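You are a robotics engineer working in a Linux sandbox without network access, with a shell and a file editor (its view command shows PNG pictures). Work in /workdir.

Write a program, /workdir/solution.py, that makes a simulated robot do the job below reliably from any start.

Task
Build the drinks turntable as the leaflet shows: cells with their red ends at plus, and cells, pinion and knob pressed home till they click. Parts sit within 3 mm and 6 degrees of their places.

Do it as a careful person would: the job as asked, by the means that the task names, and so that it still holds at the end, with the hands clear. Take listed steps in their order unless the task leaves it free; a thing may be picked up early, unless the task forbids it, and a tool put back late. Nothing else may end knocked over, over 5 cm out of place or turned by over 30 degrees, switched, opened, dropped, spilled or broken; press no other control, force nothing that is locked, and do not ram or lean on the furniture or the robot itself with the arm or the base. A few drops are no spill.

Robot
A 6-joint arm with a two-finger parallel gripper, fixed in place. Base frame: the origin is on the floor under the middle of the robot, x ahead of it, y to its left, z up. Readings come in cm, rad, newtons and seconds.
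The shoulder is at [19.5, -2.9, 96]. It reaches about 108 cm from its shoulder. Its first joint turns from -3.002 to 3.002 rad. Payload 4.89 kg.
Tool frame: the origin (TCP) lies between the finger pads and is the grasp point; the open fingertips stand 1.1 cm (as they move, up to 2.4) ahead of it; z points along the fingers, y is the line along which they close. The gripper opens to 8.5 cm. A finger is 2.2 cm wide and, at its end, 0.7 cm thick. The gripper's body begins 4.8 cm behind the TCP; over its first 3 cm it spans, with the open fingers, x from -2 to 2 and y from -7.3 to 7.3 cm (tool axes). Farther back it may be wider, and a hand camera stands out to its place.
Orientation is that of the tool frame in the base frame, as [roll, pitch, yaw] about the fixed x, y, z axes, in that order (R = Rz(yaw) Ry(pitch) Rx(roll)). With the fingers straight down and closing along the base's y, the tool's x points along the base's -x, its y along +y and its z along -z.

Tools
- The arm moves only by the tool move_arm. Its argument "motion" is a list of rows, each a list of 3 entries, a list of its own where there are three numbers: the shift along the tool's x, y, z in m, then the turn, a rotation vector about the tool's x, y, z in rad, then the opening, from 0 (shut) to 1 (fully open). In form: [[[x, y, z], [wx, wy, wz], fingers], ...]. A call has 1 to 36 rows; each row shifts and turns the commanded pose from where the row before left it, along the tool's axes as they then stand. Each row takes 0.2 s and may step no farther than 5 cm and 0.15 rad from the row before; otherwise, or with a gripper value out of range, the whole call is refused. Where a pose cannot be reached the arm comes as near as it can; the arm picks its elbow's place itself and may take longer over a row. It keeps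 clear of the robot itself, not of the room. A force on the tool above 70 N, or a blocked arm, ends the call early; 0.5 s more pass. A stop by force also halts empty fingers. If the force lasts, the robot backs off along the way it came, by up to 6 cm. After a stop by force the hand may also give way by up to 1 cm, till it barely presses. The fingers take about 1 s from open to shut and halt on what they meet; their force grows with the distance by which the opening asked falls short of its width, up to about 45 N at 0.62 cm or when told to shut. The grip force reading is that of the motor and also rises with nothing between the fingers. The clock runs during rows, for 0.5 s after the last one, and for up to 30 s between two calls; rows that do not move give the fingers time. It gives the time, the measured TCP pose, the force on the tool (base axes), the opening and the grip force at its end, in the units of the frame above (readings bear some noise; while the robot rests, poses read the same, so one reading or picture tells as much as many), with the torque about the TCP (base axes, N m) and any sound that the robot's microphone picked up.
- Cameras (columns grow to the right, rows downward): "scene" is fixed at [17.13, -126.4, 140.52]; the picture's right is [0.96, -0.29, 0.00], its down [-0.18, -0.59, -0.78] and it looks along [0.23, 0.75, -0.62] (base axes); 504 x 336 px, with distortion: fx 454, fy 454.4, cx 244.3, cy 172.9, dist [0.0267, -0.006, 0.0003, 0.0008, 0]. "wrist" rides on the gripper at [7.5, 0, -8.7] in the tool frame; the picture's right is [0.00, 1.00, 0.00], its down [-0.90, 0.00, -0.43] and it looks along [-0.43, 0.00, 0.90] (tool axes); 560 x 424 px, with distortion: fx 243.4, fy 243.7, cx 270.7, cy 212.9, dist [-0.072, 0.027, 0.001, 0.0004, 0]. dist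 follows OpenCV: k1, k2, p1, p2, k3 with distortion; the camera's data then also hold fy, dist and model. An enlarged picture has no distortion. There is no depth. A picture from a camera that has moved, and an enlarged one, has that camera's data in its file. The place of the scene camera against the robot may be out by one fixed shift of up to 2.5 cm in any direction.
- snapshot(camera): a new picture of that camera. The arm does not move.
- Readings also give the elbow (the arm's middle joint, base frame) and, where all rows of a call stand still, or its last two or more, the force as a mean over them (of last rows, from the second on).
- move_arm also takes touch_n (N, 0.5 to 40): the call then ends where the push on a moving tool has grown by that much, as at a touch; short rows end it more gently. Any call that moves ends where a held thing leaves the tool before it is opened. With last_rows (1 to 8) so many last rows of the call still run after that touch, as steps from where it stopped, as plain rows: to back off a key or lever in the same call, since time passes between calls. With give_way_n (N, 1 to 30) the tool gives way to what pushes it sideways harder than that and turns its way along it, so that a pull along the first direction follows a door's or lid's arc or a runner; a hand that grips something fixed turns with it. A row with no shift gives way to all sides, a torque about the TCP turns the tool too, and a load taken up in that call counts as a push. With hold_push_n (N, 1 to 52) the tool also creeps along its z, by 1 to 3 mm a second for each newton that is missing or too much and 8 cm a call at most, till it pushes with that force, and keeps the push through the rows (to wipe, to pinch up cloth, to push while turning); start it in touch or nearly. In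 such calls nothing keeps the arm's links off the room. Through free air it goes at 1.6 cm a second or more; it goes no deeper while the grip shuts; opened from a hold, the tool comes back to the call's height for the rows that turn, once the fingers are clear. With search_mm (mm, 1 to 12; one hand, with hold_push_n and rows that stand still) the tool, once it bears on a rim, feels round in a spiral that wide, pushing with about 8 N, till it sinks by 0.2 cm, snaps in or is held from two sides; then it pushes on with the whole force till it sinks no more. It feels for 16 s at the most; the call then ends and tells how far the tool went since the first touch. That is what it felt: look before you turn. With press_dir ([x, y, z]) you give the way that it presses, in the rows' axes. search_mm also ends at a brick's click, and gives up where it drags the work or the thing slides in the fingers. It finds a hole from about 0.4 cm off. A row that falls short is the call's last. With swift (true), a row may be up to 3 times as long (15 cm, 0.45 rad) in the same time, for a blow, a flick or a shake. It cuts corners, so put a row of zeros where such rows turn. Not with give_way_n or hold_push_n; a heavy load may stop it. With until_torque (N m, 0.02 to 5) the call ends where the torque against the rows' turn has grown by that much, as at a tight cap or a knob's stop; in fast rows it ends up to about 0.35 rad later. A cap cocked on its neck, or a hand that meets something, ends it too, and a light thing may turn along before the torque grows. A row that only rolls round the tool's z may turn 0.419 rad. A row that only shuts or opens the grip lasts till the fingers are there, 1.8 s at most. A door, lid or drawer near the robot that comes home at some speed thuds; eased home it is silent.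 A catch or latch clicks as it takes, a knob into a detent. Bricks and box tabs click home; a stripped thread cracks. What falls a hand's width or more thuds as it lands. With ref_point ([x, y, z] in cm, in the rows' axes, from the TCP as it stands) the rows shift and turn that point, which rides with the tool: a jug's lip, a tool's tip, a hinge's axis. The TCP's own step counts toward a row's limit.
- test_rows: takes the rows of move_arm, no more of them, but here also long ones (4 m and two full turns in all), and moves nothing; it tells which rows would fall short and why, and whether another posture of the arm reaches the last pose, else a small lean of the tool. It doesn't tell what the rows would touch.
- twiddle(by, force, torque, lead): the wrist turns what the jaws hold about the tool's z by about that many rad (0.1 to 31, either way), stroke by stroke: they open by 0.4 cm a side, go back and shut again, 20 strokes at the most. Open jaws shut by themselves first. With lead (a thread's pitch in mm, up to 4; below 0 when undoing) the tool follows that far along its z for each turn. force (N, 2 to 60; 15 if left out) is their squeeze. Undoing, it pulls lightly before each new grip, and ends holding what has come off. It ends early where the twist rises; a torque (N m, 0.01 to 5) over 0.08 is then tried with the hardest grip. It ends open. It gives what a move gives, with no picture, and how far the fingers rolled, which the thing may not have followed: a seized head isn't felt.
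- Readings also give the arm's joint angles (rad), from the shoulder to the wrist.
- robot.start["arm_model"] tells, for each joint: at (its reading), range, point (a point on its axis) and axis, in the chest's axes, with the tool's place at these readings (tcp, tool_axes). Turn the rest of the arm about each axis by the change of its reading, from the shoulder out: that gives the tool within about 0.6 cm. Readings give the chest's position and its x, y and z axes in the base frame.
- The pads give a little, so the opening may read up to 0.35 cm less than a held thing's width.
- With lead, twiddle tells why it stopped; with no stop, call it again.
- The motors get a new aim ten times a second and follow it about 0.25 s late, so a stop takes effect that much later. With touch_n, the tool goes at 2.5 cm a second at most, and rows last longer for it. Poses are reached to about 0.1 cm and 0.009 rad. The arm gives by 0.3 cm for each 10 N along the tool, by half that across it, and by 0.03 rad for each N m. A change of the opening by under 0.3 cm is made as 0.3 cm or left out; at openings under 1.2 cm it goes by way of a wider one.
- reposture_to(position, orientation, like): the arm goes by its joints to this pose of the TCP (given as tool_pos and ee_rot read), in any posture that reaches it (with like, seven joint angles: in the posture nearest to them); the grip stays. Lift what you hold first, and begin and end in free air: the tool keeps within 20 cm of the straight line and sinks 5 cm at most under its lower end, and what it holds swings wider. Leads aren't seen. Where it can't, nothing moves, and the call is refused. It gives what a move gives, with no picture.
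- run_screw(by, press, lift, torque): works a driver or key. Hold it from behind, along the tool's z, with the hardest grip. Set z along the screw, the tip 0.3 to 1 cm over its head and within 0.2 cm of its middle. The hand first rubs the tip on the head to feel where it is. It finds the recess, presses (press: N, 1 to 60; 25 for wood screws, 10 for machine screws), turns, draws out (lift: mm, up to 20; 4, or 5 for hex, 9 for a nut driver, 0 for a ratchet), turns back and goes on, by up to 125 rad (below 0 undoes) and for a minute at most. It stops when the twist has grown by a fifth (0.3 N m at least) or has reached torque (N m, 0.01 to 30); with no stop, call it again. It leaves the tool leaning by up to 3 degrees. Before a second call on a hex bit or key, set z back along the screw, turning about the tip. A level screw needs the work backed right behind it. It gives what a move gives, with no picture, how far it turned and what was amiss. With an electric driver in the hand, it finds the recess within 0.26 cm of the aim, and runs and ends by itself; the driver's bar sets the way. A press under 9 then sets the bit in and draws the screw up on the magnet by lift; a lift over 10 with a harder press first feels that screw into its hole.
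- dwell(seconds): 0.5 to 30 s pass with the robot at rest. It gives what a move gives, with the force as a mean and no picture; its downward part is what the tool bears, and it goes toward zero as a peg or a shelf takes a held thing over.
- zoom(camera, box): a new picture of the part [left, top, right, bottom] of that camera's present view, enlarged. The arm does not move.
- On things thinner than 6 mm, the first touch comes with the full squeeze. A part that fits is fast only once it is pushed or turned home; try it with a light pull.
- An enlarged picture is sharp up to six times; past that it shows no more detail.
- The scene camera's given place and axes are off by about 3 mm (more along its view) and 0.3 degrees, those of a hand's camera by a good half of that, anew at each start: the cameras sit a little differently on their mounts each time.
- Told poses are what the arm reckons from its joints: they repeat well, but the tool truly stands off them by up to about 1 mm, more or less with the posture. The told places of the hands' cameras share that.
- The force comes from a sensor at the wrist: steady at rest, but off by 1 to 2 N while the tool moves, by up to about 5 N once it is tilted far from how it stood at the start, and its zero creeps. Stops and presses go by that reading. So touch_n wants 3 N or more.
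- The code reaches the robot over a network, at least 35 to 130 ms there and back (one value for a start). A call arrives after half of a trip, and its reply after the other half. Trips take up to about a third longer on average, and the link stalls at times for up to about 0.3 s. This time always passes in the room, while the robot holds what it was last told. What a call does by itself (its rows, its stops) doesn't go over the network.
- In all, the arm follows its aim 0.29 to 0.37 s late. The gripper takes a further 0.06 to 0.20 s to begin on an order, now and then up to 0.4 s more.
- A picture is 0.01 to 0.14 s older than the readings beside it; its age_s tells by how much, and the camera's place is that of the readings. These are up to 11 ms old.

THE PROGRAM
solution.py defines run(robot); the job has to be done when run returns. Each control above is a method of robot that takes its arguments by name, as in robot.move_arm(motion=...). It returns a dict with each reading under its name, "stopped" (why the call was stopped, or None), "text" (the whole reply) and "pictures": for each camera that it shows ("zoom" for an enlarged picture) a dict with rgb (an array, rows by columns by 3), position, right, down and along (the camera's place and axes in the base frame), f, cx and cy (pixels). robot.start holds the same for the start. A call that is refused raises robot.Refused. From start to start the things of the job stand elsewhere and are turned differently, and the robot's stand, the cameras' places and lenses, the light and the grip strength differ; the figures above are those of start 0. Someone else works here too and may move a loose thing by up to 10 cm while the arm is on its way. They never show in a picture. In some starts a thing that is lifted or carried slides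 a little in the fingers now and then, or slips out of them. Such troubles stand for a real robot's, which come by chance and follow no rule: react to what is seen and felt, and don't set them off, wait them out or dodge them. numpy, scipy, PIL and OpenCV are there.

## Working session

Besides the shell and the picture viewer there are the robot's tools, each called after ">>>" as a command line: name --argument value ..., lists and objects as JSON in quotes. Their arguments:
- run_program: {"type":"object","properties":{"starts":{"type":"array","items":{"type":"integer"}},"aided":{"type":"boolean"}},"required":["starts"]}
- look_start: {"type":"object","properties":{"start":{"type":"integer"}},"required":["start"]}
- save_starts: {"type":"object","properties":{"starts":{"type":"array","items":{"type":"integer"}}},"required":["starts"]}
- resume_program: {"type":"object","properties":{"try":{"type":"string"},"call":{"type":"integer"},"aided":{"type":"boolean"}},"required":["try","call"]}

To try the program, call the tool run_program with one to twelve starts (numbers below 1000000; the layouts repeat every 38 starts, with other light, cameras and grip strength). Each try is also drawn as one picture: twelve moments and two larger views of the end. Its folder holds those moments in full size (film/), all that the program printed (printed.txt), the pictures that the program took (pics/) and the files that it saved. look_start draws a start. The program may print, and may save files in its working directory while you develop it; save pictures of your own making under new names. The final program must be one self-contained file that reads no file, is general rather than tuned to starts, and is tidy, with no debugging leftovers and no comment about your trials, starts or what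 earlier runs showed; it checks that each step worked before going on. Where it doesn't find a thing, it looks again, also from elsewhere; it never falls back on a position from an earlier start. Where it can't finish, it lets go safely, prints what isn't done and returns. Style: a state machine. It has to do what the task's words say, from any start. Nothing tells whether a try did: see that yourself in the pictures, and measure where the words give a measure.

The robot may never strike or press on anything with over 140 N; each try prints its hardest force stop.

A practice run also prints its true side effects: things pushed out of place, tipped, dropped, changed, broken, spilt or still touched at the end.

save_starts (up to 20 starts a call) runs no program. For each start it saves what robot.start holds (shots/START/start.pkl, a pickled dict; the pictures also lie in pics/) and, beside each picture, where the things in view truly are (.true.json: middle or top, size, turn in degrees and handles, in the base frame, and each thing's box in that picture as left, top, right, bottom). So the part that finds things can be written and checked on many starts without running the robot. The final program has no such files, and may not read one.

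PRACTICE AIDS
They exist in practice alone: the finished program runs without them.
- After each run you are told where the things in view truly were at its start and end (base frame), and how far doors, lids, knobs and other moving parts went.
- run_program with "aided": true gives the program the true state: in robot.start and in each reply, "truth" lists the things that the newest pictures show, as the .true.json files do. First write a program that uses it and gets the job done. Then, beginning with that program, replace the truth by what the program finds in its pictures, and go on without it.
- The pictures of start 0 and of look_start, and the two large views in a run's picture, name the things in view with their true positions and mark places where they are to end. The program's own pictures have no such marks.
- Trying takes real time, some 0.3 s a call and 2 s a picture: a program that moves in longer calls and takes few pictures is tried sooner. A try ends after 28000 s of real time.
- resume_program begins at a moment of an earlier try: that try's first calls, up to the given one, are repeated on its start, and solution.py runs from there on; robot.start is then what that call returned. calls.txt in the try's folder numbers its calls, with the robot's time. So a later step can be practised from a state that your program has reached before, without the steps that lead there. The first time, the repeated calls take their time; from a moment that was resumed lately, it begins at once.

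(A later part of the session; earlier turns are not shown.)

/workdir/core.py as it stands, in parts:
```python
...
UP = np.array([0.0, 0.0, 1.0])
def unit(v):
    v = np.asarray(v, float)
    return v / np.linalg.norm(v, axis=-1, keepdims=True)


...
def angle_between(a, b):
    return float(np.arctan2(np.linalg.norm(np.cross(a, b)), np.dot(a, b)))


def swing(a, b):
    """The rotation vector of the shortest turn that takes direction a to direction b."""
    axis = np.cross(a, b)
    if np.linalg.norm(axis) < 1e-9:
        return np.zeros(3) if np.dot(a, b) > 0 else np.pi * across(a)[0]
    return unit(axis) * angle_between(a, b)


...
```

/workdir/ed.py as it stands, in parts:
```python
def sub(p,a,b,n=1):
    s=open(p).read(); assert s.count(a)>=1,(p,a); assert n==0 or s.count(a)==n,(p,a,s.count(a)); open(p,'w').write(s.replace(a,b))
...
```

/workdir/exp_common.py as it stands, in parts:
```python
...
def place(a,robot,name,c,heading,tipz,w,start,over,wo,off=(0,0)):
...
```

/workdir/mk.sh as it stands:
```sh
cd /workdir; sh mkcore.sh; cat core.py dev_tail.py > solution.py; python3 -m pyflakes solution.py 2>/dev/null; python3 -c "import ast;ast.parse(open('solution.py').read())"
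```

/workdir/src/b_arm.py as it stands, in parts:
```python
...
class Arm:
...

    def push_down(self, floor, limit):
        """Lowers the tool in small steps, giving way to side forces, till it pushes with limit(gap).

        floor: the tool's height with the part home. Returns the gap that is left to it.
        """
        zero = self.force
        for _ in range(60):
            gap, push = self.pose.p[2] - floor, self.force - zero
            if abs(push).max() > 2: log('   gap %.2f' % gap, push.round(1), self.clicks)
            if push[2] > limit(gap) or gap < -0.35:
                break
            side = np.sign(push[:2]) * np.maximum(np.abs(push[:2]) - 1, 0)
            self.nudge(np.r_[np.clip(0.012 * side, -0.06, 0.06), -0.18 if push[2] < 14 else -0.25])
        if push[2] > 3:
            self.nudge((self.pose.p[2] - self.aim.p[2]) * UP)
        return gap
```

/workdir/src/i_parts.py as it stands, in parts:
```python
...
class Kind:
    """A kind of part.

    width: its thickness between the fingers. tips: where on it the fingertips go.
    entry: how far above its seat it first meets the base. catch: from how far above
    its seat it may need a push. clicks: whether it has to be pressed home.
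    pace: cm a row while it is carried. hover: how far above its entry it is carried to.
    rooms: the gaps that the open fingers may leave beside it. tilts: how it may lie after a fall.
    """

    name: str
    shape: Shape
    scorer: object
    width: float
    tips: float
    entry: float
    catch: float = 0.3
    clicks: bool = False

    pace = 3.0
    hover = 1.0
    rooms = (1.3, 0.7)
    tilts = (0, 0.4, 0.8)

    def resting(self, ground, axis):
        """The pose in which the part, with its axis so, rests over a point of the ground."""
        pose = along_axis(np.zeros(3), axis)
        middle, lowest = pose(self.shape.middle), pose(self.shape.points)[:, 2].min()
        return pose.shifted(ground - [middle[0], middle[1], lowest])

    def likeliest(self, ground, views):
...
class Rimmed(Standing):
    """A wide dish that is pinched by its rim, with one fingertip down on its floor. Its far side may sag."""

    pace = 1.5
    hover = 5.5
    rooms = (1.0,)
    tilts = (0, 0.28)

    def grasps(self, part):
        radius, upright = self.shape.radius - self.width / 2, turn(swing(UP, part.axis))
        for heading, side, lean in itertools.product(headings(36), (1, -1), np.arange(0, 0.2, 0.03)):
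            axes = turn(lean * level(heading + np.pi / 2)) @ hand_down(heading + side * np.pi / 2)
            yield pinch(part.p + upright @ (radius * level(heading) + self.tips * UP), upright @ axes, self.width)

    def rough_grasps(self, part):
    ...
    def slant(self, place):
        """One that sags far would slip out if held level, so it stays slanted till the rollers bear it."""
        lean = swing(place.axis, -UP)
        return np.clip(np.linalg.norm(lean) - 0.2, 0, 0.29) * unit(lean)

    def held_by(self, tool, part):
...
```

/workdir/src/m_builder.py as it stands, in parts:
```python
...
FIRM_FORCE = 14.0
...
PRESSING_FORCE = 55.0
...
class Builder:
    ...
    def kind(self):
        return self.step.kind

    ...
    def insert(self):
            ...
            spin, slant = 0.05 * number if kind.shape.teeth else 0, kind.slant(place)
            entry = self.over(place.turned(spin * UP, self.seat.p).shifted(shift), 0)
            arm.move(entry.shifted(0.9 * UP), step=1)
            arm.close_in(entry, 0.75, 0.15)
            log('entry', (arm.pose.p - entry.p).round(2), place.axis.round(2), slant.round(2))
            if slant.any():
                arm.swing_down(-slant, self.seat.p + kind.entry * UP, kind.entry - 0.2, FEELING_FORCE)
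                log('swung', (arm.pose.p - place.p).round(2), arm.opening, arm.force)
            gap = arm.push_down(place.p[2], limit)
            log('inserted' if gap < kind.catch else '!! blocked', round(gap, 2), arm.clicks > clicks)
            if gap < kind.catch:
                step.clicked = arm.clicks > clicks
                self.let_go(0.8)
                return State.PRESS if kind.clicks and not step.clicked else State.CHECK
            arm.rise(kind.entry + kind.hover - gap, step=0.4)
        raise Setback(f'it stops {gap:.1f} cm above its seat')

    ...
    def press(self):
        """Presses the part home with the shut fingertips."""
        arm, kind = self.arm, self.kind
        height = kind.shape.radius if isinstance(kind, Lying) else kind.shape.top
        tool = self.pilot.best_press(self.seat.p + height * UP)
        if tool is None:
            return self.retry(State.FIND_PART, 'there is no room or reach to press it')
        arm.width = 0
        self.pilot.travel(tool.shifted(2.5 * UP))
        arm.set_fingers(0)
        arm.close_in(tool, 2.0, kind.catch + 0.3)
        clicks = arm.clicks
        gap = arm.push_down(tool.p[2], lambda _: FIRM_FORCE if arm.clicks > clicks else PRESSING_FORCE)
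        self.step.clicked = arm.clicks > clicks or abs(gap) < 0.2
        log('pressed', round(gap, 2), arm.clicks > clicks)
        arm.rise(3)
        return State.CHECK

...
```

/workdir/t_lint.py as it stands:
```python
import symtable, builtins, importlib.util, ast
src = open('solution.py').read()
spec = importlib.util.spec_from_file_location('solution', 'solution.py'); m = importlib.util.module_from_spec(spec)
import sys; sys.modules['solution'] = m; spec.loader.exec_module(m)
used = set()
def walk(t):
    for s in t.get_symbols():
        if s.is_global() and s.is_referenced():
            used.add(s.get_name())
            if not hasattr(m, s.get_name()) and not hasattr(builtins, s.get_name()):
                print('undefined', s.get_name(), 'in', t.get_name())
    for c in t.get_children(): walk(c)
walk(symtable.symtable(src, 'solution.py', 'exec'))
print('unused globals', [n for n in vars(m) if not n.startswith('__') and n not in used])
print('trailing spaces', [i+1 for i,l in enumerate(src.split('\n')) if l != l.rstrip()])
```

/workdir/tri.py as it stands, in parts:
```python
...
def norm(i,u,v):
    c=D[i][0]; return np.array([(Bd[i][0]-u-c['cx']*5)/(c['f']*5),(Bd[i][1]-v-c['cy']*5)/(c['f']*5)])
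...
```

>>> run_program --starts '[121,107,122,110]'

```text
start 121: the program ran to its end; ended at 695 s after 543 calls; force stops 0; side effects: none; picture: runs/046_start121/film.png
truly, at the start (base frame, cm): turntable base middle [50.4, -71.8, 76.4], turned -96.0 degrees; large gear middle [30.0, -57.0, 75.2], turned 8.0 degrees; blue gear middle [32.9, -67.4, 75.0], turned -127.0 degrees; orange roller middle [42.2, -54.0, 75.5], turned -180.0 degrees; orange roller middle [47.6, -54.0, 75.5], turned 0.0 degrees; orange roller middle [53.4, -54.0, 75.5], turned -180.0 degrees; orange roller middle [59.0, -54.0, 75.5], turned -180.0 degrees; turntable platter middle [42.4, -94.6, 75.6], turned -179.0 degrees; brass pinion middle [35.5, -59.1, 75.0], turned -180.0 degrees; speed knob middle [29.1, -77.3, 75.0], turned -71.0 degrees; battery cell middle [50.9, -41.1, 74.7], turned -13.0 degrees; battery cell middle [59.4, -44.0, 75.2], turned 151.0 degrees; parts board middle [50.5, -50.0, 74.3], turned -90.0 degrees; carton right front ear middle [51.5, -28.6, 74.1], turned to 0.0 degrees (shut 90.0, open 0.0); carton inner wall middle [41.5, -32.9, 74.1], turned to 0.0 degrees (shut 90.0, open 0.0); carton wall top middle [41.5, -30.7, 74.1], turned to 0.0 degrees (shut 90.0, open 0.0)
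truly, at the end (base frame, cm): turntable base middle [50.4, -71.8, 76.4], turned -96.0 degrees; turntable platter middle [52.9, -72.0, 79.4], turned 172.0 degrees; speed knob middle [41.0, -70.9, 77.8], turned -13.0 degrees; leaflet middle [74.8, -79.7, 87.3], turned -89.0 degrees; parts board middle [50.5, -50.0, 74.3], turned -90.0 degrees
truly, parts that move: carton right front ear turns from 90 (shut) to 0 (open) degrees: 0 at the start, 0 to 0 on the way, 0 at the end; carton inner wall turns from 90 (shut) to 0 (open) degrees: 0 at the start, 0 to 0 on the way, 0 at the end; carton wall top turns from 90 (shut) to 0 (open) degrees: 0 at the start, 0 to 0 on the way, 0 at the end; carton front wall turns from 90 (shut) to 0 (open) degrees: -0 at the start, -0 to -0 on the way, -0 at the end; carton left front ear turns from 90 (shut) to 0 (open) degrees: 0 at the start, 0 to 0 on the way, 0 at the end
The turntable is built.

start 107: the program ran to its end; ended at 767 s after 555 calls; force stops 0; side effects: none; picture: runs/046_start107/film.png
truly, at the start (base frame, cm): turntable base middle [57.2, -59.0, 76.4], turned -85.0 degrees; large gear middle [36.2, -34.7, 75.2], turned -105.0 degrees; blue gear middle [40.6, -53.7, 75.0], turned -151.0 degrees; orange roller middle [47.1, -44.2, 75.5], turned -176.0 degrees; orange roller middle [52.5, -43.8, 75.5], turned 4.0 degrees; orange roller middle [58.2, -43.3, 75.5], turned -176.0 degrees; orange roller middle [63.8, -42.9, 75.5], turned -176.0 degrees; turntable platter middle [59.1, -86.0, 75.6], turned -177.0 degrees; brass pinion middle [37.7, -65.1, 75.0], turned -59.0 degrees; speed knob middle [35.9, -75.7, 75.0], turned -83.0 degrees; battery cell middle [46.6, -36.5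, 75.2], turned 46.0 degrees; battery cell middle [54.7, -32.0, 75.1], turned 94.0 degrees
truly, at the end (base frame, cm): turntable base middle [57.2, -59.0, 76.4], turned -85.0 degrees; turntable platter middle [59.7, -58.9, 79.4], turned -164.0 degrees; speed knob middle [47.8, -59.8, 77.8], turned -113.0 degrees; leaflet middle [82.1, -63.4, 87.3], turned -90.0 degrees; parts board middle [55.0, -39.4, 74.3], turned -86.0 degrees
truly, parts that move: carton inner wall turns from 90 (shut) to 0 (open) degrees: 0 at the start, 0 to 0 on the way, 0 at the end; carton wall top turns from 90 (shut) to 0 (open) degrees: 0 at the start, 0 to 0 on the way, 0 at the end; carton front wall turns from 90 (shut) to 0 (open) degrees: -0 at the start, -0 to -0 on the way, -0 at the end; carton right front ear turns from 90 (shut) to 0 (open) degrees: 0 at the start, 0 to 0 on the way, 0 at the end; carton left front ear turns from 90 (shut) to 0 (open) degrees: 0 at the start, 0 to 0 on the way, 0 at the end
The turntable is built.

start 122: the program ran to its end; ended at 742 s after 544 calls; force stops 0; side effects: none; picture: runs/046_start122/film.png
truly, at the start (base frame, cm): turntable base middle [56.1, -61.6, 76.4], turned -85.0 degrees; large gear middle [32.0, -33.7, 75.2], turned 129.0 degrees; blue gear middle [38.1, -52.4, 75.0], turned 101.0 degrees; orange roller middle [48.7, -44.7, 75.5], turned -175.0 degrees; orange roller middle [54.1, -44.3, 75.5], turned 5.0 degrees; orange roller middle [59.9, -43.8, 75.5], turned -175.0 degrees; orange roller middle [65.5, -43.4, 75.5], turned -175.0 degrees; turntable platter middle [45.4, -85.5, 75.6], turned 121.0 degrees; brass pinion middle [41.6, -46.4, 75.0], turned -41.0 degrees; speed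 knob middle [38.5, -57.6, 75.0], turned 104.0 degrees; battery cell middle [56.6, -39.4, 75.2], turned 12.0 degrees; battery cell middle [58.4, -25.7, 74.7], turned 5.0 degrees; carton inner wall middle [46.5, -22.9, 74.1], turned to 0.0 degrees (shut 90.0, open 0.0); carton wall top middle [46.5, -20.7, 74.1], turned to 0.0 degrees (shut 90.0, open 0.0); carton front wall middle [46.5, -18.5, 74.1], turned to -0.0 degrees (shut 90.0, open 0.0); parts board middle [56.7, -40.1, 74.3], turned -85.0 degrees
truly, at the end (base frame, cm): turntable base middle [56.1, -61.6, 76.4], turned -85.0 degrees; turntable platter middle [58.9, -61.4, 79.4], turned 119.0 degrees; speed knob middle [46.8, -62.4, 77.8], turned 149.0 degrees; parts board middle [56.7, -40.1, 74.3], turned -86.0 degrees; leaflet middle [82.0, -54.7, 87.3], turned -86.0 degrees
truly, parts that move: carton inner wall turns from 90 (shut) to 0 (open) degrees: 0 at the start, 0 to 0 on the way, 0 at the end; carton wall top turns from 90 (shut) to 0 (open) degrees: 0 at the start, 0 to 0 on the way, 0 at the end; carton front wall turns from 90 (shut) to 0 (open) degrees: -0 at the start, -0 to -0 on the way, -0 at the end; carton right front ear turns from 90 (shut) to 0 (open) degrees: 0 at the start, 0 to 0 on the way, 0 at the end; carton left front ear turns from 90 (shut) to 0 (open) degrees: 0 at the start, 0 to 0 on the way, 0 at the end
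The turntable is built.

start 110: the program ran to its end; ended at 718 s after 543 calls; force stops 0; side effects: none; picture: runs/046_start110/film.png
truly, at the start (base frame, cm): turntable base middle [58.4, -60.3, 76.4], turned -89.0 degrees; large gear middle [35.1, -55.8, 75.2], turned 138.0 degrees; blue gear middle [36.2, -38.7, 75.0], turned 45.0 degrees; orange roller middle [46.6, -46.8, 75.5], turned -180.0 degrees; orange roller middle [52.0, -46.8, 75.5], turned 0.0 degrees; orange roller middle [57.8, -46.8, 75.5], turned -180.0 degrees; orange roller middle [63.4, -46.7, 75.5], turned -180.0 degrees; turntable platter middle [51.1, -81.3, 75.6], turned 177.0 degrees; brass pinion middle [38.1, -47.4, 75.0], turned 66.0 degrees; speed knob middle [43.0, -65.0, 75.0], turned -37.0 degrees; battery cell middle [49.5, -31.8, 74.7], turned -135.0 degrees; battery cell middle [65.2, -30.0, 74.7], turned -102.0 degrees
truly, at the end (base frame, cm): turntable base middle [58.4, -60.3, 76.4], turned -89.0 degrees; turntable platter middle [61.0, -60.4, 79.4], turned 177.0 degrees; speed knob middle [49.0, -60.5, 77.8], turned 8.0 degrees; parts board middle [55.0, -42.8, 74.3], turned -89.0 degrees; leaflet middle [81.9, -62.5, 87.3], turned -90.0 degrees
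truly, parts that move: carton inner wall turns from 90 (shut) to 0 (open) degrees: 0 at the start, 0 to 0 on the way, 0 at the end; carton wall top turns from 90 (shut) to 0 (open) degrees: 0 at the start, 0 to 0 on the way, 0 at the end; carton front wall turns from 90 (shut) to 0 (open) degrees: -0 at the start, -0 to -0 on the way, -0 at the end; carton right front ear turns from 90 (shut) to 0 (open) degrees: 0 at the start, 0 to 0 on the way, 0 at the end; carton left front ear turns from 90 (shut) to 0 (open) degrees: 0 at the start, 0 to 0 on the way, 0 at the end
The turntable is built.
```

```bash
cd /workdir && for s in 121 107 122 110; do echo "=== $s"; awk '/identify platter/{f=1} /identify knob/{f=0} f' runs/046_start$s/log.txt | grep -v "state\|marks\|slanted\|identify\|seated \(cell\|pinion\|blue\|large\|roller\)" | cut -c1-170 | head -40; done; python3 summ.py 046 | grep -v platter
```

```text
=== 121
 581.8 grasp 0.7 (array([ 40.8, -85.7,  78.5]), array([ 0.01, -0.06, -1.  ]), 1.34)
 590.8 hover [ 42.37 -94.62  74.13] 0.85 [ 42.35 -94.56  74.13] [0. 0. 1.] 0.72
 598.8 down True [-0.   -0.11 -0.13]
 601.3 grip 0.23 18.7
 607.5 in hand [ 0.027 -7.146  7.554] [ 0.002 -0.381 -0.924] was [ 0.009 -8.776  4.613] 0.83 377
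 614.1 in hand [ 0.01  -6.683  7.985] [ 0.007 -0.449 -0.893] was [ 0.027 -7.146  7.554] 0.73 373
 615.5 in hand [ 0.031 -6.694  8.069] [ 0.001 -0.448 -0.894] was [ 0.01  -6.683  7.985] 0.86 372
 622.0 entry [-0.04 -0.04  0.09] [-0.   -0.45 -0.89] [ 0.27 -0.    0.  ]
 626.7 swung [-0.01  0.01  0.34] 0.63 [ 0.8 -1.5 -3.6]
 628.8    gap 0.03 [-0.8 -0.4  2.5] 3
 629.9    gap -0.12 [-0.1  0.   3.8] 3
 631.0    gap -0.27 [0.3 1.  4.6] 3
 632.0    gap -0.45 [0.4 0.6 4. ] 3
 633.1 inserted -0.45 False
 640.8 tab 0.7 [0.05 0.1  0.  ] 0.0
 643.2 seated platter [-0.04 -0.02  1.01] miss 0.04 tilt 0.1 0.89 425
=== 107
 642.0 grasp 0.68 (array([ 52.2, -80.3,  78.4]), array([ 0.05, -0.04, -1.  ]), 1.34)
 652.4 hover [ 59.09 -85.99  74.  ] 0.82 [ 59.08 -86.03  74.  ] [0. 0. 1.] 0.82
 660.9 down True [-0.01 -0.07 -0.06]
 663.6 grip 0.28 21.5
 669.7 in hand [0.391 7.728 6.762] [-0.     0.276 -0.961] was [0.048 8.798 4.686] 0.79 398
 676.5 in hand [0.394 7.361 7.291] [-0.     0.343 -0.94 ] was [0.391 7.728 6.762] 0.85 384
 678.1 in hand [0.395 7.359 7.296] [-0.     0.343 -0.939] was [0.394 7.361 7.291] 0.86 384
 686.2 entry [-0.01  0.02  0.08] [ 0.3  -0.17 -0.94] [ 0.08  0.13 -0.  ]
 691.0 swung [-0.03 -0.02  0.36] 0.55 [-1.8 -1.7 -3.6]
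 694.4    gap 0.00 [-0.3 -0.8  4.9] 3
 695.5    gap -0.16 [-0.7 -0.4  5.8] 3
 696.7    gap -0.33 [-2.8  1.3  6.9] 3
 697.8 inserted -0.33 False
 704.8 tab 0.72 [ 0.08 -0.01  0.  ] 0.002
 707.6 seated platter [ 0.12 -0.05  1.  ] miss 0.11 tilt 0.6 0.97 432
=== 122
 612.7 grasp 0.22 (array([ 36.5, -85.5,  78.5]), array([ 0.,  0., -1.]), 1.34)
 623.0 hover [ 45.34 -85.5   74.06] 0.81 [ 45.34 -85.52  74.06] [0. 0. 1.] 0.86
 632.1 down True [-0.03 -0.02 -0.03]
 634.8 grip 0.28 23.1
 640.1 in hand [-0.301  8.186  6.018] [ 0.006  0.181 -0.983] was [-0.051  8.748  4.681] 0.85 378
 646.0 in hand [-0.309  7.961  6.457] [ 0.007  0.23  -0.973] was [-0.301  8.186  6.018] 0.8 395
 647.6 in hand [-0.311  7.946  6.469] [ 0.007  0.232 -0.973] was [-0.309  7.961  6.457] 0.8 395
 654.5 entry [ 0.02 -0.04  0.14] [ 0.23  0.01 -0.97] [-0.    0.03  0.  ]
 659.3 swung [ 0.   -0.03  0.4 ] 0.52 [-0.4  0.4 -2.6]
 662.8    gap -0.11 [ 0.  -0.2  2.6] 3
 663.9    gap -0.24 [-0.3 -0.4  2.5] 3
 665.1    gap -0.43 [-0.8 -0.4  2.9] 3
 665.1 inserted -0.43 False
 671.0 tab 0.68 [0.04 0.02 0.  ] 0.001
 673.9 seated platter [0.02 0.12 1.01] miss 0.12 tilt 0.5 0.95 430
 681.6 round [ 38.5 -57.6  74.1] [([72.0, -55.4], -86), ([72.2, -5.5], -91)] [('pinion', 0.53), ('knob', 0.49)]
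=== 110
 599.6 grasp 0.22 (array([ 42.2, -81.3,  78.5]), array([ 0.,  0., -1.]), 1.34)
 610.0 hover [ 51.04 -81.19  74.13] 0.85 [ 51.04 -81.23  74.13] [0. 0. 1.] 0.83
 618.2 down True [-0.    0.03 -0.17]
 620.9 grip 0.36 26.1
 626.1 in hand [-0.114  8.693  4.766] [-0.002  0.047 -0.999] was [-0.047  8.736  4.551] 0.89 281
 631.4 in hand [-0.046  8.681  4.788] [-0.001  0.05  -0.999] was [-0.114  8.693  4.766] 0.8 283
 639.4 entry [ 0.03 -0.05  0.16] [ 0.05 -0.   -1.  ] [ 0.  0. -0.]
 652.9    gap -0.08 [-1.1  0.5  3.5] 3
 654.1    gap -0.13 [-2.1  1.2  5.9] 3
 655.2    gap -0.20 [-1.7  1.3  7.8] 3
 656.3 inserted -0.2 False
 661.8 tab 0.7 [0.01 0.1  0.  ] 0.001
 664.5 seated platter [0.13 0.05 1.02] miss 0.13 tilt 0.3 0.95 436
== 046_start107 767.1 !! The turntable is built.
    71.9 !! odd cell (array([ 54.63, -31.93,  75.04]), array([-0.07,  0.99, -0.14])) 0.99 346
== 046_start110 717.8 !! The turntable is built.
== 046_start121 694.7 !! The turntable is built.
== 046_start122 741.5 !! The turntable is built.
```

```bash
cd /workdir && python3 - <<'P'
from ed import *
p='src/i_parts.py'
sub(p,'''        lean = swing(place.axis, -UP)
        return np.clip(np.linalg.norm(lean) - 0.2, 0, 0.29) * unit(lean)
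''','''        sag = max(angle_between(place.axis, -UP), 0.2)
        return swing(place.axis, -UP) * min(sag - 0.2, 0.29) / sag
''')
sub(p,'''    pace: cm a row while it is carried. hover: how far above its entry it is carried to.
''','''    pace: cm a row while it is carried. hover: how far above its entry it is carried to.
    overshoot: how far the hand may go on pushing it once it should be home.
''')
sub(p,'''    hover = 1.0
''','''    hover = 1.0
    overshoot = 0.35
''')
sub(p,'''    hover = 5.5
''','''    hover = 5.5
    overshoot = 0.03
''')
p='src/b_arm.py'
sub(p,'def push_down(self, floor, limit):','def push_down(self, floor, limit, overshoot):')
sub(p,'''        floor: the tool's height with the part home. Returns the gap that is left to it.''','''        floor: the tool's height with the part home, which it may overshoot. Returns the gap that is left to it.''')
sub(p,'gap < -0.35','gap < -overshoot')
p='src/m_builder.py'
sub(p,'arm.push_down(place.p[2], limit)','arm.push_down(place.p[2], limit, kind.overshoot)')
sub(p,'''        gap = arm.push_down(tool.p[2], lambda _: FIRM_FORCE if arm.clicks > clicks else PRESSING_FORCE)''','''        gap = arm.push_down(tool.p[2], lambda _: FIRM_FORCE if arm.clicks > clicks else PRESSING_FORCE, kind.overshoot)''')
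P
cat mkdrop.sh; cat dev_drop.py 2>/dev/null
```

```text
cd /workdir; sh mk.sh; echo "DROP_ODDS = $1" >> solution.py; cat dev_drop.py >> solution.py


# ---- development only: lets go of parts on the way
import zlib as _zlib
_DROP = {}
_plain_run = run
def run(robot):
    rng = np.random.default_rng(_zlib.crc32(robot.start['pictures']['wrist']['rgb'].tobytes()))
    for n, p in enumerate(DROP_ODDS):
        if rng.random() < p: _DROP[n] = rng.uniform(0.1, 0.55)
    log('drops planned', _DROP)
    _plain_run(robot)
_carry = Builder.carry
def _carry_and_drop(self):
    n = self.bench.steps.index(self.step)
    if n not in _DROP: return _carry(self)
    share = _DROP.pop(n); arm = self.arm; follow = arm.follow
    def dropping(poses, touch=None):
        del arm.follow
        follow(poses[:max(1, int(share * len(poses)))])
        arm.set_fingers(arm.opening + 1.5); arm.set_fingers(0)
        log('!! injected drop', self.kind.name, (self.bench.base.inverse() @ arm.pose @ self.bench.held).p.round(1))
        raise Setback('injected drop')
    arm.follow = dropping
    try: return _carry(self)
    finally: vars(arm).pop('follow', None)
Builder.carry = _carry_and_drop
```

```bash
cd /workdir && sed -i 's/rng.uniform(0.1, 0.55)/rng.uniform(0.25, 1.0)/' dev_drop.py && sh mkdrop.sh "[0,0,0,0,0,0,0,0,0,1,0]" && python3 t_lint.py | grep -v "in top"; awk 'length>120' src/*.py
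```

```text
unused globals ['_time']
trailing spaces []
        log('grasp', round(best[0], 2), best[1] and (best[1].tool.p.round(1), best[1].tool.axis.round(2), best[1].opening))
        log('tab', round(fit.support, 2), (fit.pose(KNOB_SEAT) - tab).round(2), round(wrap(fit.pose.heading - base.heading), 3))
        log('calibrated', self.bench.base.p.round(2), np.degrees(self.bench.base.heading).round(1), self.eyes.seat.p.round(2), round(miss, 2))
        log('survey', len(bench.leaflets), len(bench.free), [(s.kind.name, round(s.score, 2)) for s in bench.loose if s.score > 0.45])
        log('round', place.round(1), [(l.frame.p[:2].round(1).tolist(), round(np.degrees(l.frame.heading))) for l in self.bench.leaflets], [(s.kind.name, round(s.score, 2)) for s in self.bench.loose if s.score > 0.45])
        log('identify', kind.name, spot.middle.round(1), round(spot.score, 2), len(anew), fit.pose and fit.pose.p.round(2), round(fit.support, 2), fit.count)
            log('!! odd', kind.name, fit.pose and (fit.pose.p.round(2), fit.pose.axis.round(2)), round(fit.support, 2), fit.count)
        log('hover', last.pose.p.round(2), round(last.support, 2), fit.pose.p.round(2), fit.pose.axis.round(3), round(fit.support, 2))
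        log('in hand', (view.tool.inverse() @ fit.pose).p.round(3), (view.tool.inverse() @ fit.pose).axis.round(3), 'was', held.p.round(3), round(fit.support, 2), fit.count)
    log('seated', kind.name, fit.pose.p.round(2), 'miss %.2f tilt %.1f' % (np.linalg.norm(fit.pose(kind.shape.middle) - step.seat(kind.shape.middle)), np.degrees(angle_between(fit.pose.axis, step.seat.axis))), round(fit.support, 2), fit.count)
```

>>> run_program --starts '[121,107,122,43,52,118,123,126]'

```text
start 121: the program ran to its end; ended at 1065 s after 789 calls; force stops 0; side effects: none; picture: runs/047_start121/film.png
truly, at the start (base frame, cm): turntable base middle [50.4, -71.8, 76.4], turned -96.0 degrees; large gear middle [30.0, -57.0, 75.2], turned 8.0 degrees; blue gear middle [32.9, -67.4, 75.0], turned -127.0 degrees; orange roller middle [42.2, -54.0, 75.5], turned -180.0 degrees; orange roller middle [47.6, -54.0, 75.5], turned 0.0 degrees; orange roller middle [53.4, -54.0, 75.5], turned -180.0 degrees; orange roller middle [59.0, -54.0, 75.5], turned -180.0 degrees; turntable platter middle [42.4, -94.6, 75.6], turned -179.0 degrees; brass pinion middle [35.5, -59.1, 75.0], turned -180.0 degrees; speed knob middle [29.1, -77.3, 75.0], turned -71.0 degrees; battery cell middle [50.9, -41.1, 74.7], turned -13.0 degrees; battery cell middle [59.4, -44.0, 75.2], turned 151.0 degrees; parts board middle [50.5, -50.0, 74.3], turned -90.0 degrees; carton right front ear middle [51.5, -28.6, 74.1], turned to 0.0 degrees (shut 90.0, open 0.0); carton inner wall middle [41.5, -32.9, 74.1], turned to 0.0 degrees (shut 90.0, open 0.0); carton wall top middle [41.5, -30.7, 74.1], turned to 0.0 degrees (shut 90.0, open 0.0)
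truly, at the end (base frame, cm): turntable base middle [50.8, -71.7, 76.4], turned -97.0 degrees; turntable platter middle [53.4, -72.0, 79.4], turned -130.0 degrees; speed knob middle [41.4, -70.6, 77.8], turned -13.0 degrees; leaflet middle [74.8, -79.7, 87.3], turned -89.0 degrees; parts board middle [50.6, -50.0, 74.3], turned -90.0 degrees
truly, parts that move: carton right front ear turns from 90 (shut) to 0 (open) degrees: 0 at the start, 0 to 0 on the way, 0 at the end; carton inner wall turns from 90 (shut) to 0 (open) degrees: 0 at the start, 0 to 0 on the way, 0 at the end; carton wall top turns from 90 (shut) to 0 (open) degrees: 0 at the start, 0 to 0 on the way, 0 at the end; carton front wall turns from 90 (shut) to 0 (open) degrees: -0 at the start, -0 to -0 on the way, -0 at the end; carton left front ear turns from 90 (shut) to 0 (open) degrees: 0 at the start, 0 to 0 on the way, 0 at the end
platter: injected drop
platter: it is not where it was looked for
platter: it has to be laid down anew
platter: it does not show in the fingers as it should
platter: it is not in its seat
platter: it has slipped out of the fingers
platter: it is not in its seat
platter: it has to be laid down anew
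platter: it has slipped out of the fingers
platter: it is not where it was looked for
The turntable is built.

start 107: the program ran to its end; ended at 888 s after 652 calls; force stops 0; side effects: none; picture: runs/047_start107/film.png
truly, at the start (base frame, cm): turntable base middle [57.2, -59.0, 76.4], turned -85.0 degrees; large gear middle [36.2, -34.7, 75.2], turned -105.0 degrees; blue gear middle [40.6, -53.7, 75.0], turned -151.0 degrees; orange roller middle [47.1, -44.2, 75.5], turned -176.0 degrees; orange roller middle [52.5, -43.8, 75.5], turned 4.0 degrees; orange roller middle [58.2, -43.3, 75.5], turned -176.0 degrees; orange roller middle [63.8, -42.9, 75.5], turned -176.0 degrees; turntable platter middle [59.1, -86.0, 75.6], turned -177.0 degrees; brass pinion middle [37.7, -65.1, 75.0], turned -59.0 degrees; speed knob middle [35.9, -75.7, 75.0], turned -83.0 degrees; battery cell middle [46.6, -36.5, 75.2], turned 46.0 degrees; battery cell middle [54.7, -32.0, 75.1], turned 94.0 degrees
truly, at the end (base frame, cm): turntable base middle [57.2, -59.0, 76.4], turned -85.0 degrees; turntable platter middle [59.7, -58.8, 79.4], turned 156.0 degrees; speed knob middle [47.8, -59.8, 77.8], turned -37.0 degrees; leaflet middle [82.1, -63.4, 87.3], turned -90.0 degrees; parts board middle [55.3, -39.5, 74.3], turned -85.0 degrees
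truly, parts that move: carton inner wall turns from 90 (shut) to 0 (open) degrees: 0 at the start, 0 to 0 on the way, 0 at the end; carton wall top turns from 90 (shut) to 0 (open) degrees: 0 at the start, 0 to 0 on the way, 0 at the end; carton front wall turns from 90 (shut) to 0 (open) degrees: -0 at the start, -0 to -0 on the way, -0 at the end; carton right front ear turns from 90 (shut) to 0 (open) degrees: 0 at the start, 0 to 0 on the way, 0 at the end; carton left front ear turns from 90 (shut) to 0 (open) degrees: 0 at the start, 0 to 0 on the way, 0 at the end
cell: it has slipped out of the fingers
platter: injected drop
platter: it has slipped out of the fingers
The turntable is built.

start 122: the program ran to its end; ended at 794 s after 591 calls; force stops 0; side effects: none; picture: runs/047_start122/film.png
truly, at the start (base frame, cm): turntable base middle [56.1, -61.6, 76.4], turned -85.0 degrees; large gear middle [32.0, -33.7, 75.2], turned 129.0 degrees; blue gear middle [38.1, -52.4, 75.0], turned 101.0 degrees; orange roller middle [48.7, -44.7, 75.5], turned -175.0 degrees; orange roller middle [54.1, -44.3, 75.5], turned 5.0 degrees; orange roller middle [59.9, -43.8, 75.5], turned -175.0 degrees; orange roller middle [65.5, -43.4, 75.5], turned -175.0 degrees; turntable platter middle [45.4, -85.5, 75.6], turned 121.0 degrees; brass pinion middle [41.6, -46.4, 75.0], turned -41.0 degrees; speed knob middle [38.5, -57.6, 75.0], turned 104.0 degrees; battery cell middle [56.6, -39.4, 75.2], turned 12.0 degrees; battery cell middle [58.4, -25.7, 74.7], turned 5.0 degrees; carton inner wall middle [46.5, -22.9, 74.1], turned to 0.0 degrees (shut 90.0, open 0.0); carton wall top middle [46.5, -20.7, 74.1], turned to 0.0 degrees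 (shut 90.0, open 0.0); carton front wall middle [46.5, -18.5, 74.1], turned to -0.0 degrees (shut 90.0, open 0.0); parts board middle [56.7, -40.1, 74.3], turned -85.0 degrees
truly, at the end (base frame, cm): turntable base middle [56.1, -61.6, 76.4], turned -85.0 degrees; turntable platter middle [58.7, -61.3, 79.4], turned 116.0 degrees; speed knob middle [46.8, -62.4, 77.8], turned 150.0 degrees; parts board middle [56.8, -40.1, 74.3], turned -85.0 degrees; leaflet middle [82.0, -54.7, 87.3], turned -86.0 degrees
truly, parts that move: carton inner wall turns from 90 (shut) to 0 (open) degrees: 0 at the start, 0 to 0 on the way, 0 at the end; carton wall top turns from 90 (shut) to 0 (open) degrees: 0 at the start, 0 to 0 on the way, 0 at the end; carton front wall turns from 90 (shut) to 0 (open) degrees: -0 at the start, -0 to -0 on the way, -0 at the end; carton right front ear turns from 90 (shut) to 0 (open) degrees: 0 at the start, 0 to 0 on the way, 0 at the end; carton left front ear turns from 90 (shut) to 0 (open) degrees: 0 at the start, 0 to 0 on the way, 0 at the end
platter: injected drop
The turntable is built.

start 43: the program ran to its end; ended at 919 s after 612 calls; force stops 0; side effects: none; picture: runs/047_start43/film.png
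truly, at the start (base frame, cm): turntable base middle [62.2, -41.1, 76.4], turned -92.0 degrees; large gear middle [41.7, -13.9, 75.2], turned -67.0 degrees; blue gear middle [43.0, -42.5, 75.0], turned -20.0 degrees; orange roller middle [54.9, -24.2, 75.5], turned -173.0 degrees; orange roller middle [60.3, -23.5, 75.5], turned 7.0 degrees; orange roller middle [66.0, -22.8, 75.5], turned -173.0 degrees; orange roller middle [71.5, -22.1, 75.5], turned -173.0 degrees; turntable platter middle [56.9, -66.9, 75.6], turned 160.0 degrees; brass pinion middle [39.3, -33.1, 75.0], turned -5.0 degrees; speed knob middle [42.1, -59.3, 75.0], turned 162.0 degrees; battery cell middle [43.9, -21.5, 74.7], turned 104.0 degrees; battery cell middle [62.2, -14.9, 75.2], turned -149.0 degrees; carton inner wall middle [51.5, -2.9, 74.1], turned to 0.0 degrees (shut 90.0, open 0.0); carton left front ear middle [41.5, 1.4, 74.1], turned to 0.0 degrees (shut 90.0, open 0.0); carton wall top middle [51.5, -0.7, 74.1], turned to 0.0 degrees (shut 90.0, open 0.0); carton front wall middle [51.5, 1.5, 74.1], turned to -0.0 degrees (shut 90.0, open 0.0)
truly, at the end (base frame, cm): turntable base middle [62.2, -41.1, 76.4], turned -92.0 degrees; turntable platter middle [64.7, -41.2, 79.4], turned -172.0 degrees; speed knob middle [52.8, -40.8, 77.8], turned -168.0 degrees; parts board middle [62.7, -19.2, 74.3], turned -83.0 degrees; leaflet middle [86.7, -32.9, 87.3], turned -92.0 degrees
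truly, parts that move: carton inner wall turns from 90 (shut) to 0 (open) degrees: 0 at the start, 0 to 0 on the way, 0 at the end; carton left front ear turns from 90 (shut) to 0 (open) degrees: 0 at the start, 0 to 0 on the way, 0 at the end; carton wall top turns from 90 (shut) to 0 (open) degrees: 0 at the start, 0 to 0 on the way, 0 at the end; carton front wall turns from 90 (shut) to 0 (open) degrees: -0 at the start, -0 to -0 on the way, -0 at the end; carton right front ear turns from 90 (shut) to 0 (open) degrees: 0 at the start, 0 to 0 on the way, 0 at the end
roller: it no longer lies where it was seen
platter: injected drop
platter: it has to be laid down anew
The turntable is built.

start 52: the program ran to its end; ended at 883 s after 624 calls; force stops 0; side effects: none; picture: runs/047_start52/film.png
truly, at the start (base frame, cm): turntable base middle [50.3, -61.8, 76.4], turned -100.0 degrees; large gear middle [35.4, -39.8, 75.2], turned 108.0 degrees; blue gear middle [34.2, -64.2, 75.0], turned -178.0 degrees; orange roller middle [44.3, -44.4, 75.5], turned 178.0 degrees; orange roller middle [49.7, -44.5, 75.5], turned -2.0 degrees; orange roller middle [55.5, -44.7, 75.5], turned 178.0 degrees; orange roller middle [61.1, -44.8, 75.5], turned 178.0 degrees; turntable platter middle [39.3, -86.3, 75.6], turned 12.0 degrees; brass pinion middle [33.9, -49.2, 75.0], turned -13.0 degrees; speed knob middle [29.2, -70.9, 75.0], turned 34.0 degrees; battery cell middle [50.8, -40.1, 75.2], turned -11.0 degrees; battery cell middle [67.9, -33.2, 74.7], turned 13.0 degrees
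truly, at the end (base frame, cm): turntable base middle [50.3, -61.8, 76.4], turned -100.0 degrees; turntable platter middle [52.9, -62.3, 79.4], turned 10.0 degrees; speed knob middle [41.1, -60.2, 77.8], turned 94.0 degrees; parts board middle [52.8, -40.6, 74.3], turned -91.0 degrees; leaflet middle [76.2, -64.8, 87.3], turned -88.0 degrees
truly, parts that move: carton inner wall turns from 90 (shut) to 0 (open) degrees: 0 at the start, 0 to 0 on the way, 0 at the end; carton wall top turns from 90 (shut) to 0 (open) degrees: 0 at the start, 0 to 0 on the way, 0 at the end; carton front wall turns from 90 (shut) to 0 (open) degrees: -0 at the start, -0 to -0 on the way, -0 at the end; carton right front ear turns from 90 (shut) to 0 (open) degrees: 0 at the start, 0 to 0 on the way, 0 at the end
platter: injected drop
platter: it has to be laid down anew
The turntable is built.

start 118: the program ran to its end; ended at 924 s after 638 calls; force stops 0; side effects: none; picture: runs/047_start118/film.png
truly, at the start (base frame, cm): turntable base middle [35.5, -64.6, 76.4], turned 179.0 degrees; large gear middle [61.8, -45.0, 75.2], turned 122.0 degrees; blue gear middle [33.9, -42.9, 75.0], turned -180.0 degrees; orange roller middle [49.5, -55.7, 75.5], turned 91.0 degrees; orange roller middle [49.6, -61.1, 75.5], turned -89.0 degrees; orange roller middle [49.7, -66.9, 75.5], turned 91.0 degrees; orange roller middle [49.7, -72.5, 75.5], turned 91.0 degrees; turntable platter middle [8.8, -61.3, 75.6], turned 138.0 degrees; brass pinion middle [42.4, -47.6, 75.0], turned 107.0 degrees; speed knob middle [30.7, -48.5, 75.0], turned -121.0 degrees; battery cell middle [52.0, -51.5, 75.0], turned -106.0 degrees; battery cell middle [52.5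, -80.4, 74.7], turned -90.0 degrees
truly, at the end (base frame, cm): turntable base middle [35.5, -64.6, 76.4], turned 179.0 degrees; turntable platter middle [35.4, -67.3, 79.4], turned 104.0 degrees; speed knob middle [35.7, -55.2, 77.8], turned -121.0 degrees; parts board middle [53.6, -64.0, 74.3], turned -179.0 degrees; leaflet middle [22.6, -91.0, 87.3], turned -174.0 degrees; carton inner wall middle [72.1, -56.5, 74.1], turned to 0.0 degrees (shut 90.0, open 0.0); carton wall top middle [74.3, -56.5, 74.1], turned to 0.0 degrees (shut 90.0, open 0.0)
truly, parts that move: carton inner wall turns from 90 (shut) to 0 (open) degrees: 0 at the start, 0 to 0 on the way, 0 at the end; carton right front ear turns from 90 (shut) to 0 (open) degrees: 0 at the start, 0 to 0 on the way, 0 at the end; carton wall top turns from 90 (shut) to 0 (open) degrees: 0 at the start, 0 to 0 on the way, 0 at the end; carton left front ear turns from 90 (shut) to 0 (open) degrees: 0 at the start, 0 to 0 on the way, 0 at the end; carton front wall turns from 90 (shut) to 0 (open) degrees: -0 at the start, -0 to -0 on the way, -0 at the end
platter: injected drop
platter: it is not in its seat
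platter: it has to be laid down anew
The turntable is built.

start 123: the program ran to its end; ended at 888 s after 621 calls; force stops 0; side effects: none; picture: runs/047_start123/film.png
truly, at the start (base frame, cm): turntable base middle [79.9, -1.3, 76.4], turned -145.0 degrees; large gear middle [58.5, -7.7, 75.2], turned 60.0 degrees; blue gear middle [47.8, 6.8, 75.0], turned -72.0 degrees; orange roller middle [60.9, 5.8, 75.5], turned -135.0 degrees; orange roller middle [64.8, 9.6, 75.5], turned 45.0 degrees; orange roller middle [68.9, 13.7, 75.5], turned -135.0 degrees; orange roller middle [72.8, 17.7, 75.5], turned -135.0 degrees; turntable platter middle [95.9, -23.4, 75.6], turned -42.0 degrees; brass pinion middle [63.7, -5.0, 75.0], turned -64.0 degrees; speed knob middle [66.0, -17.3, 75.0], turned -60.0 degrees; battery cell middle [54.8, 18.9, 74.7], turned -67.0 degrees; battery cell middle [62.5, 21.5, 75.2], turned -102.0 degrees; carton right side middle [42.9, 37.1, 74.1], turned to 0.0 degrees (shut 90.0, open 0.0); yellow tin middle [50.2, 41.0, 75.3], turned -45.0 degrees; carton right front ear middle [49.6, 30.4, 74.1], turned to 0.0 degrees (shut 90.0, open 0.0); carton middle [35.8, 29.9, 74.1], turned 45.0 degrees
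truly, at the end (base frame, cm): turntable base middle [79.9, -1.2, 76.4], turned -145.0 degrees; turntable platter middle [81.3, -3.4, 79.4], turned 11.0 degrees; speed knob middle [74.5, 6.4, 77.8], turned -75.0 degrees; leaflet middle [99.4, 18.2, 87.3], turned -41.0 degrees; parts board middle [64.0, 14.5, 74.3], turned -45.0 degrees; carton inner wall middle [45.6, 20.2, 74.1], turned to 0.0 degrees (shut 90.0, open 0.0)
truly, parts that move: carton right side turns from 90 (shut) to 0 (open) degrees: 0 at the start, 0 to 0 on the way, 0 at the end; carton right front ear turns from 90 (shut) to 0 (open) degrees: 0 at the start, 0 to 0 on the way, 0 at the end; carton inner wall turns from 90 (shut) to 0 (open) degrees: 0 at the start, 0 to 0 on the way, 0 at the end; carton wall top turns from 90 (shut) to 0 (open) degrees: 0 at the start, 0 to 0 on the way, 0 at the end; carton front wall turns from 90 (shut) to 0 (open) degrees: -0 at the start, -0 to -0 on the way, -0 at the end; carton left front ear turns from 90 (shut) to 0 (open) degrees: 0 at the start, 0 to 0 on the way, 0 at the end
platter: injected drop
platter: it is not in its seat
platter: it has to be laid down anew
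The turntable is built.

start 126: the program ran to its end; ended at 832 s after 613 calls; force stops 0; side effects: none; picture: runs/047_start126/film.png
truly, at the start (base frame, cm): turntable base middle [70.9, 14.4, 76.4], turned 133.0 degrees; large gear middle [39.5, 18.7, 75.2], turned -33.0 degrees; blue gear middle [49.1, 13.0, 75.0], turned 106.0 degrees; orange roller middle [56.8, 20.1, 75.5], turned -128.0 degrees; orange roller middle [60.2, 24.4, 75.5], turned 52.0 degrees; orange roller middle [63.7, 28.9, 75.5], turned -128.0 degrees; orange roller middle [67.1, 33.4, 75.5], turned -128.0 degrees; turntable platter middle [90.3, -2.4, 75.6], turned -102.0 degrees; brass pinion middle [66.8, -2.7, 75.0], turned -3.0 degrees; speed knob middle [73.3, -10.8, 75.0], turned 10.0 degrees; battery cell middle [51.9, 28.4, 75.4], turned -65.0 degrees; battery cell middle [59.5, 39.0, 75.2], turned -126.0 degrees
truly, at the end (base frame, cm): turntable base middle [70.9, 14.4, 76.4], turned 132.0 degrees; turntable platter middle [68.9, 12.7, 79.4], turned -105.0 degrees; speed knob middle [77.9, 20.7, 77.8], turned 55.0 degrees; leaflet middle [94.5, 28.1, 87.3], turned -44.0 degrees; parts board middle [58.8, 29.1, 74.3], turned -38.0 degrees
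truly, parts that move: carton inner wall turns from 90 (shut) to 0 (open) degrees: 0 at the start, 0 to 0 on the way, 0 at the end; carton wall top turns from 90 (shut) to 0 (open) degrees: 0 at the start, 0 to 0 on the way, 0 at the end; carton left front ear turns from 90 (shut) to 0 (open) degrees: 0 at the start, 0 to 0 on the way, 0 at the end; carton front wall turns from 90 (shut) to 0 (open) degrees: -0 at the start, -0 to -0 on the way, -0 at the end; carton right front ear turns from 90 (shut) to 0 (open) degrees: 0 at the start, 0 to 0 on the way, 0 at the end
large gear: it no longer lies where it was seen
platter: injected drop
platter: it has to be laid down anew
The turntable is built.
```

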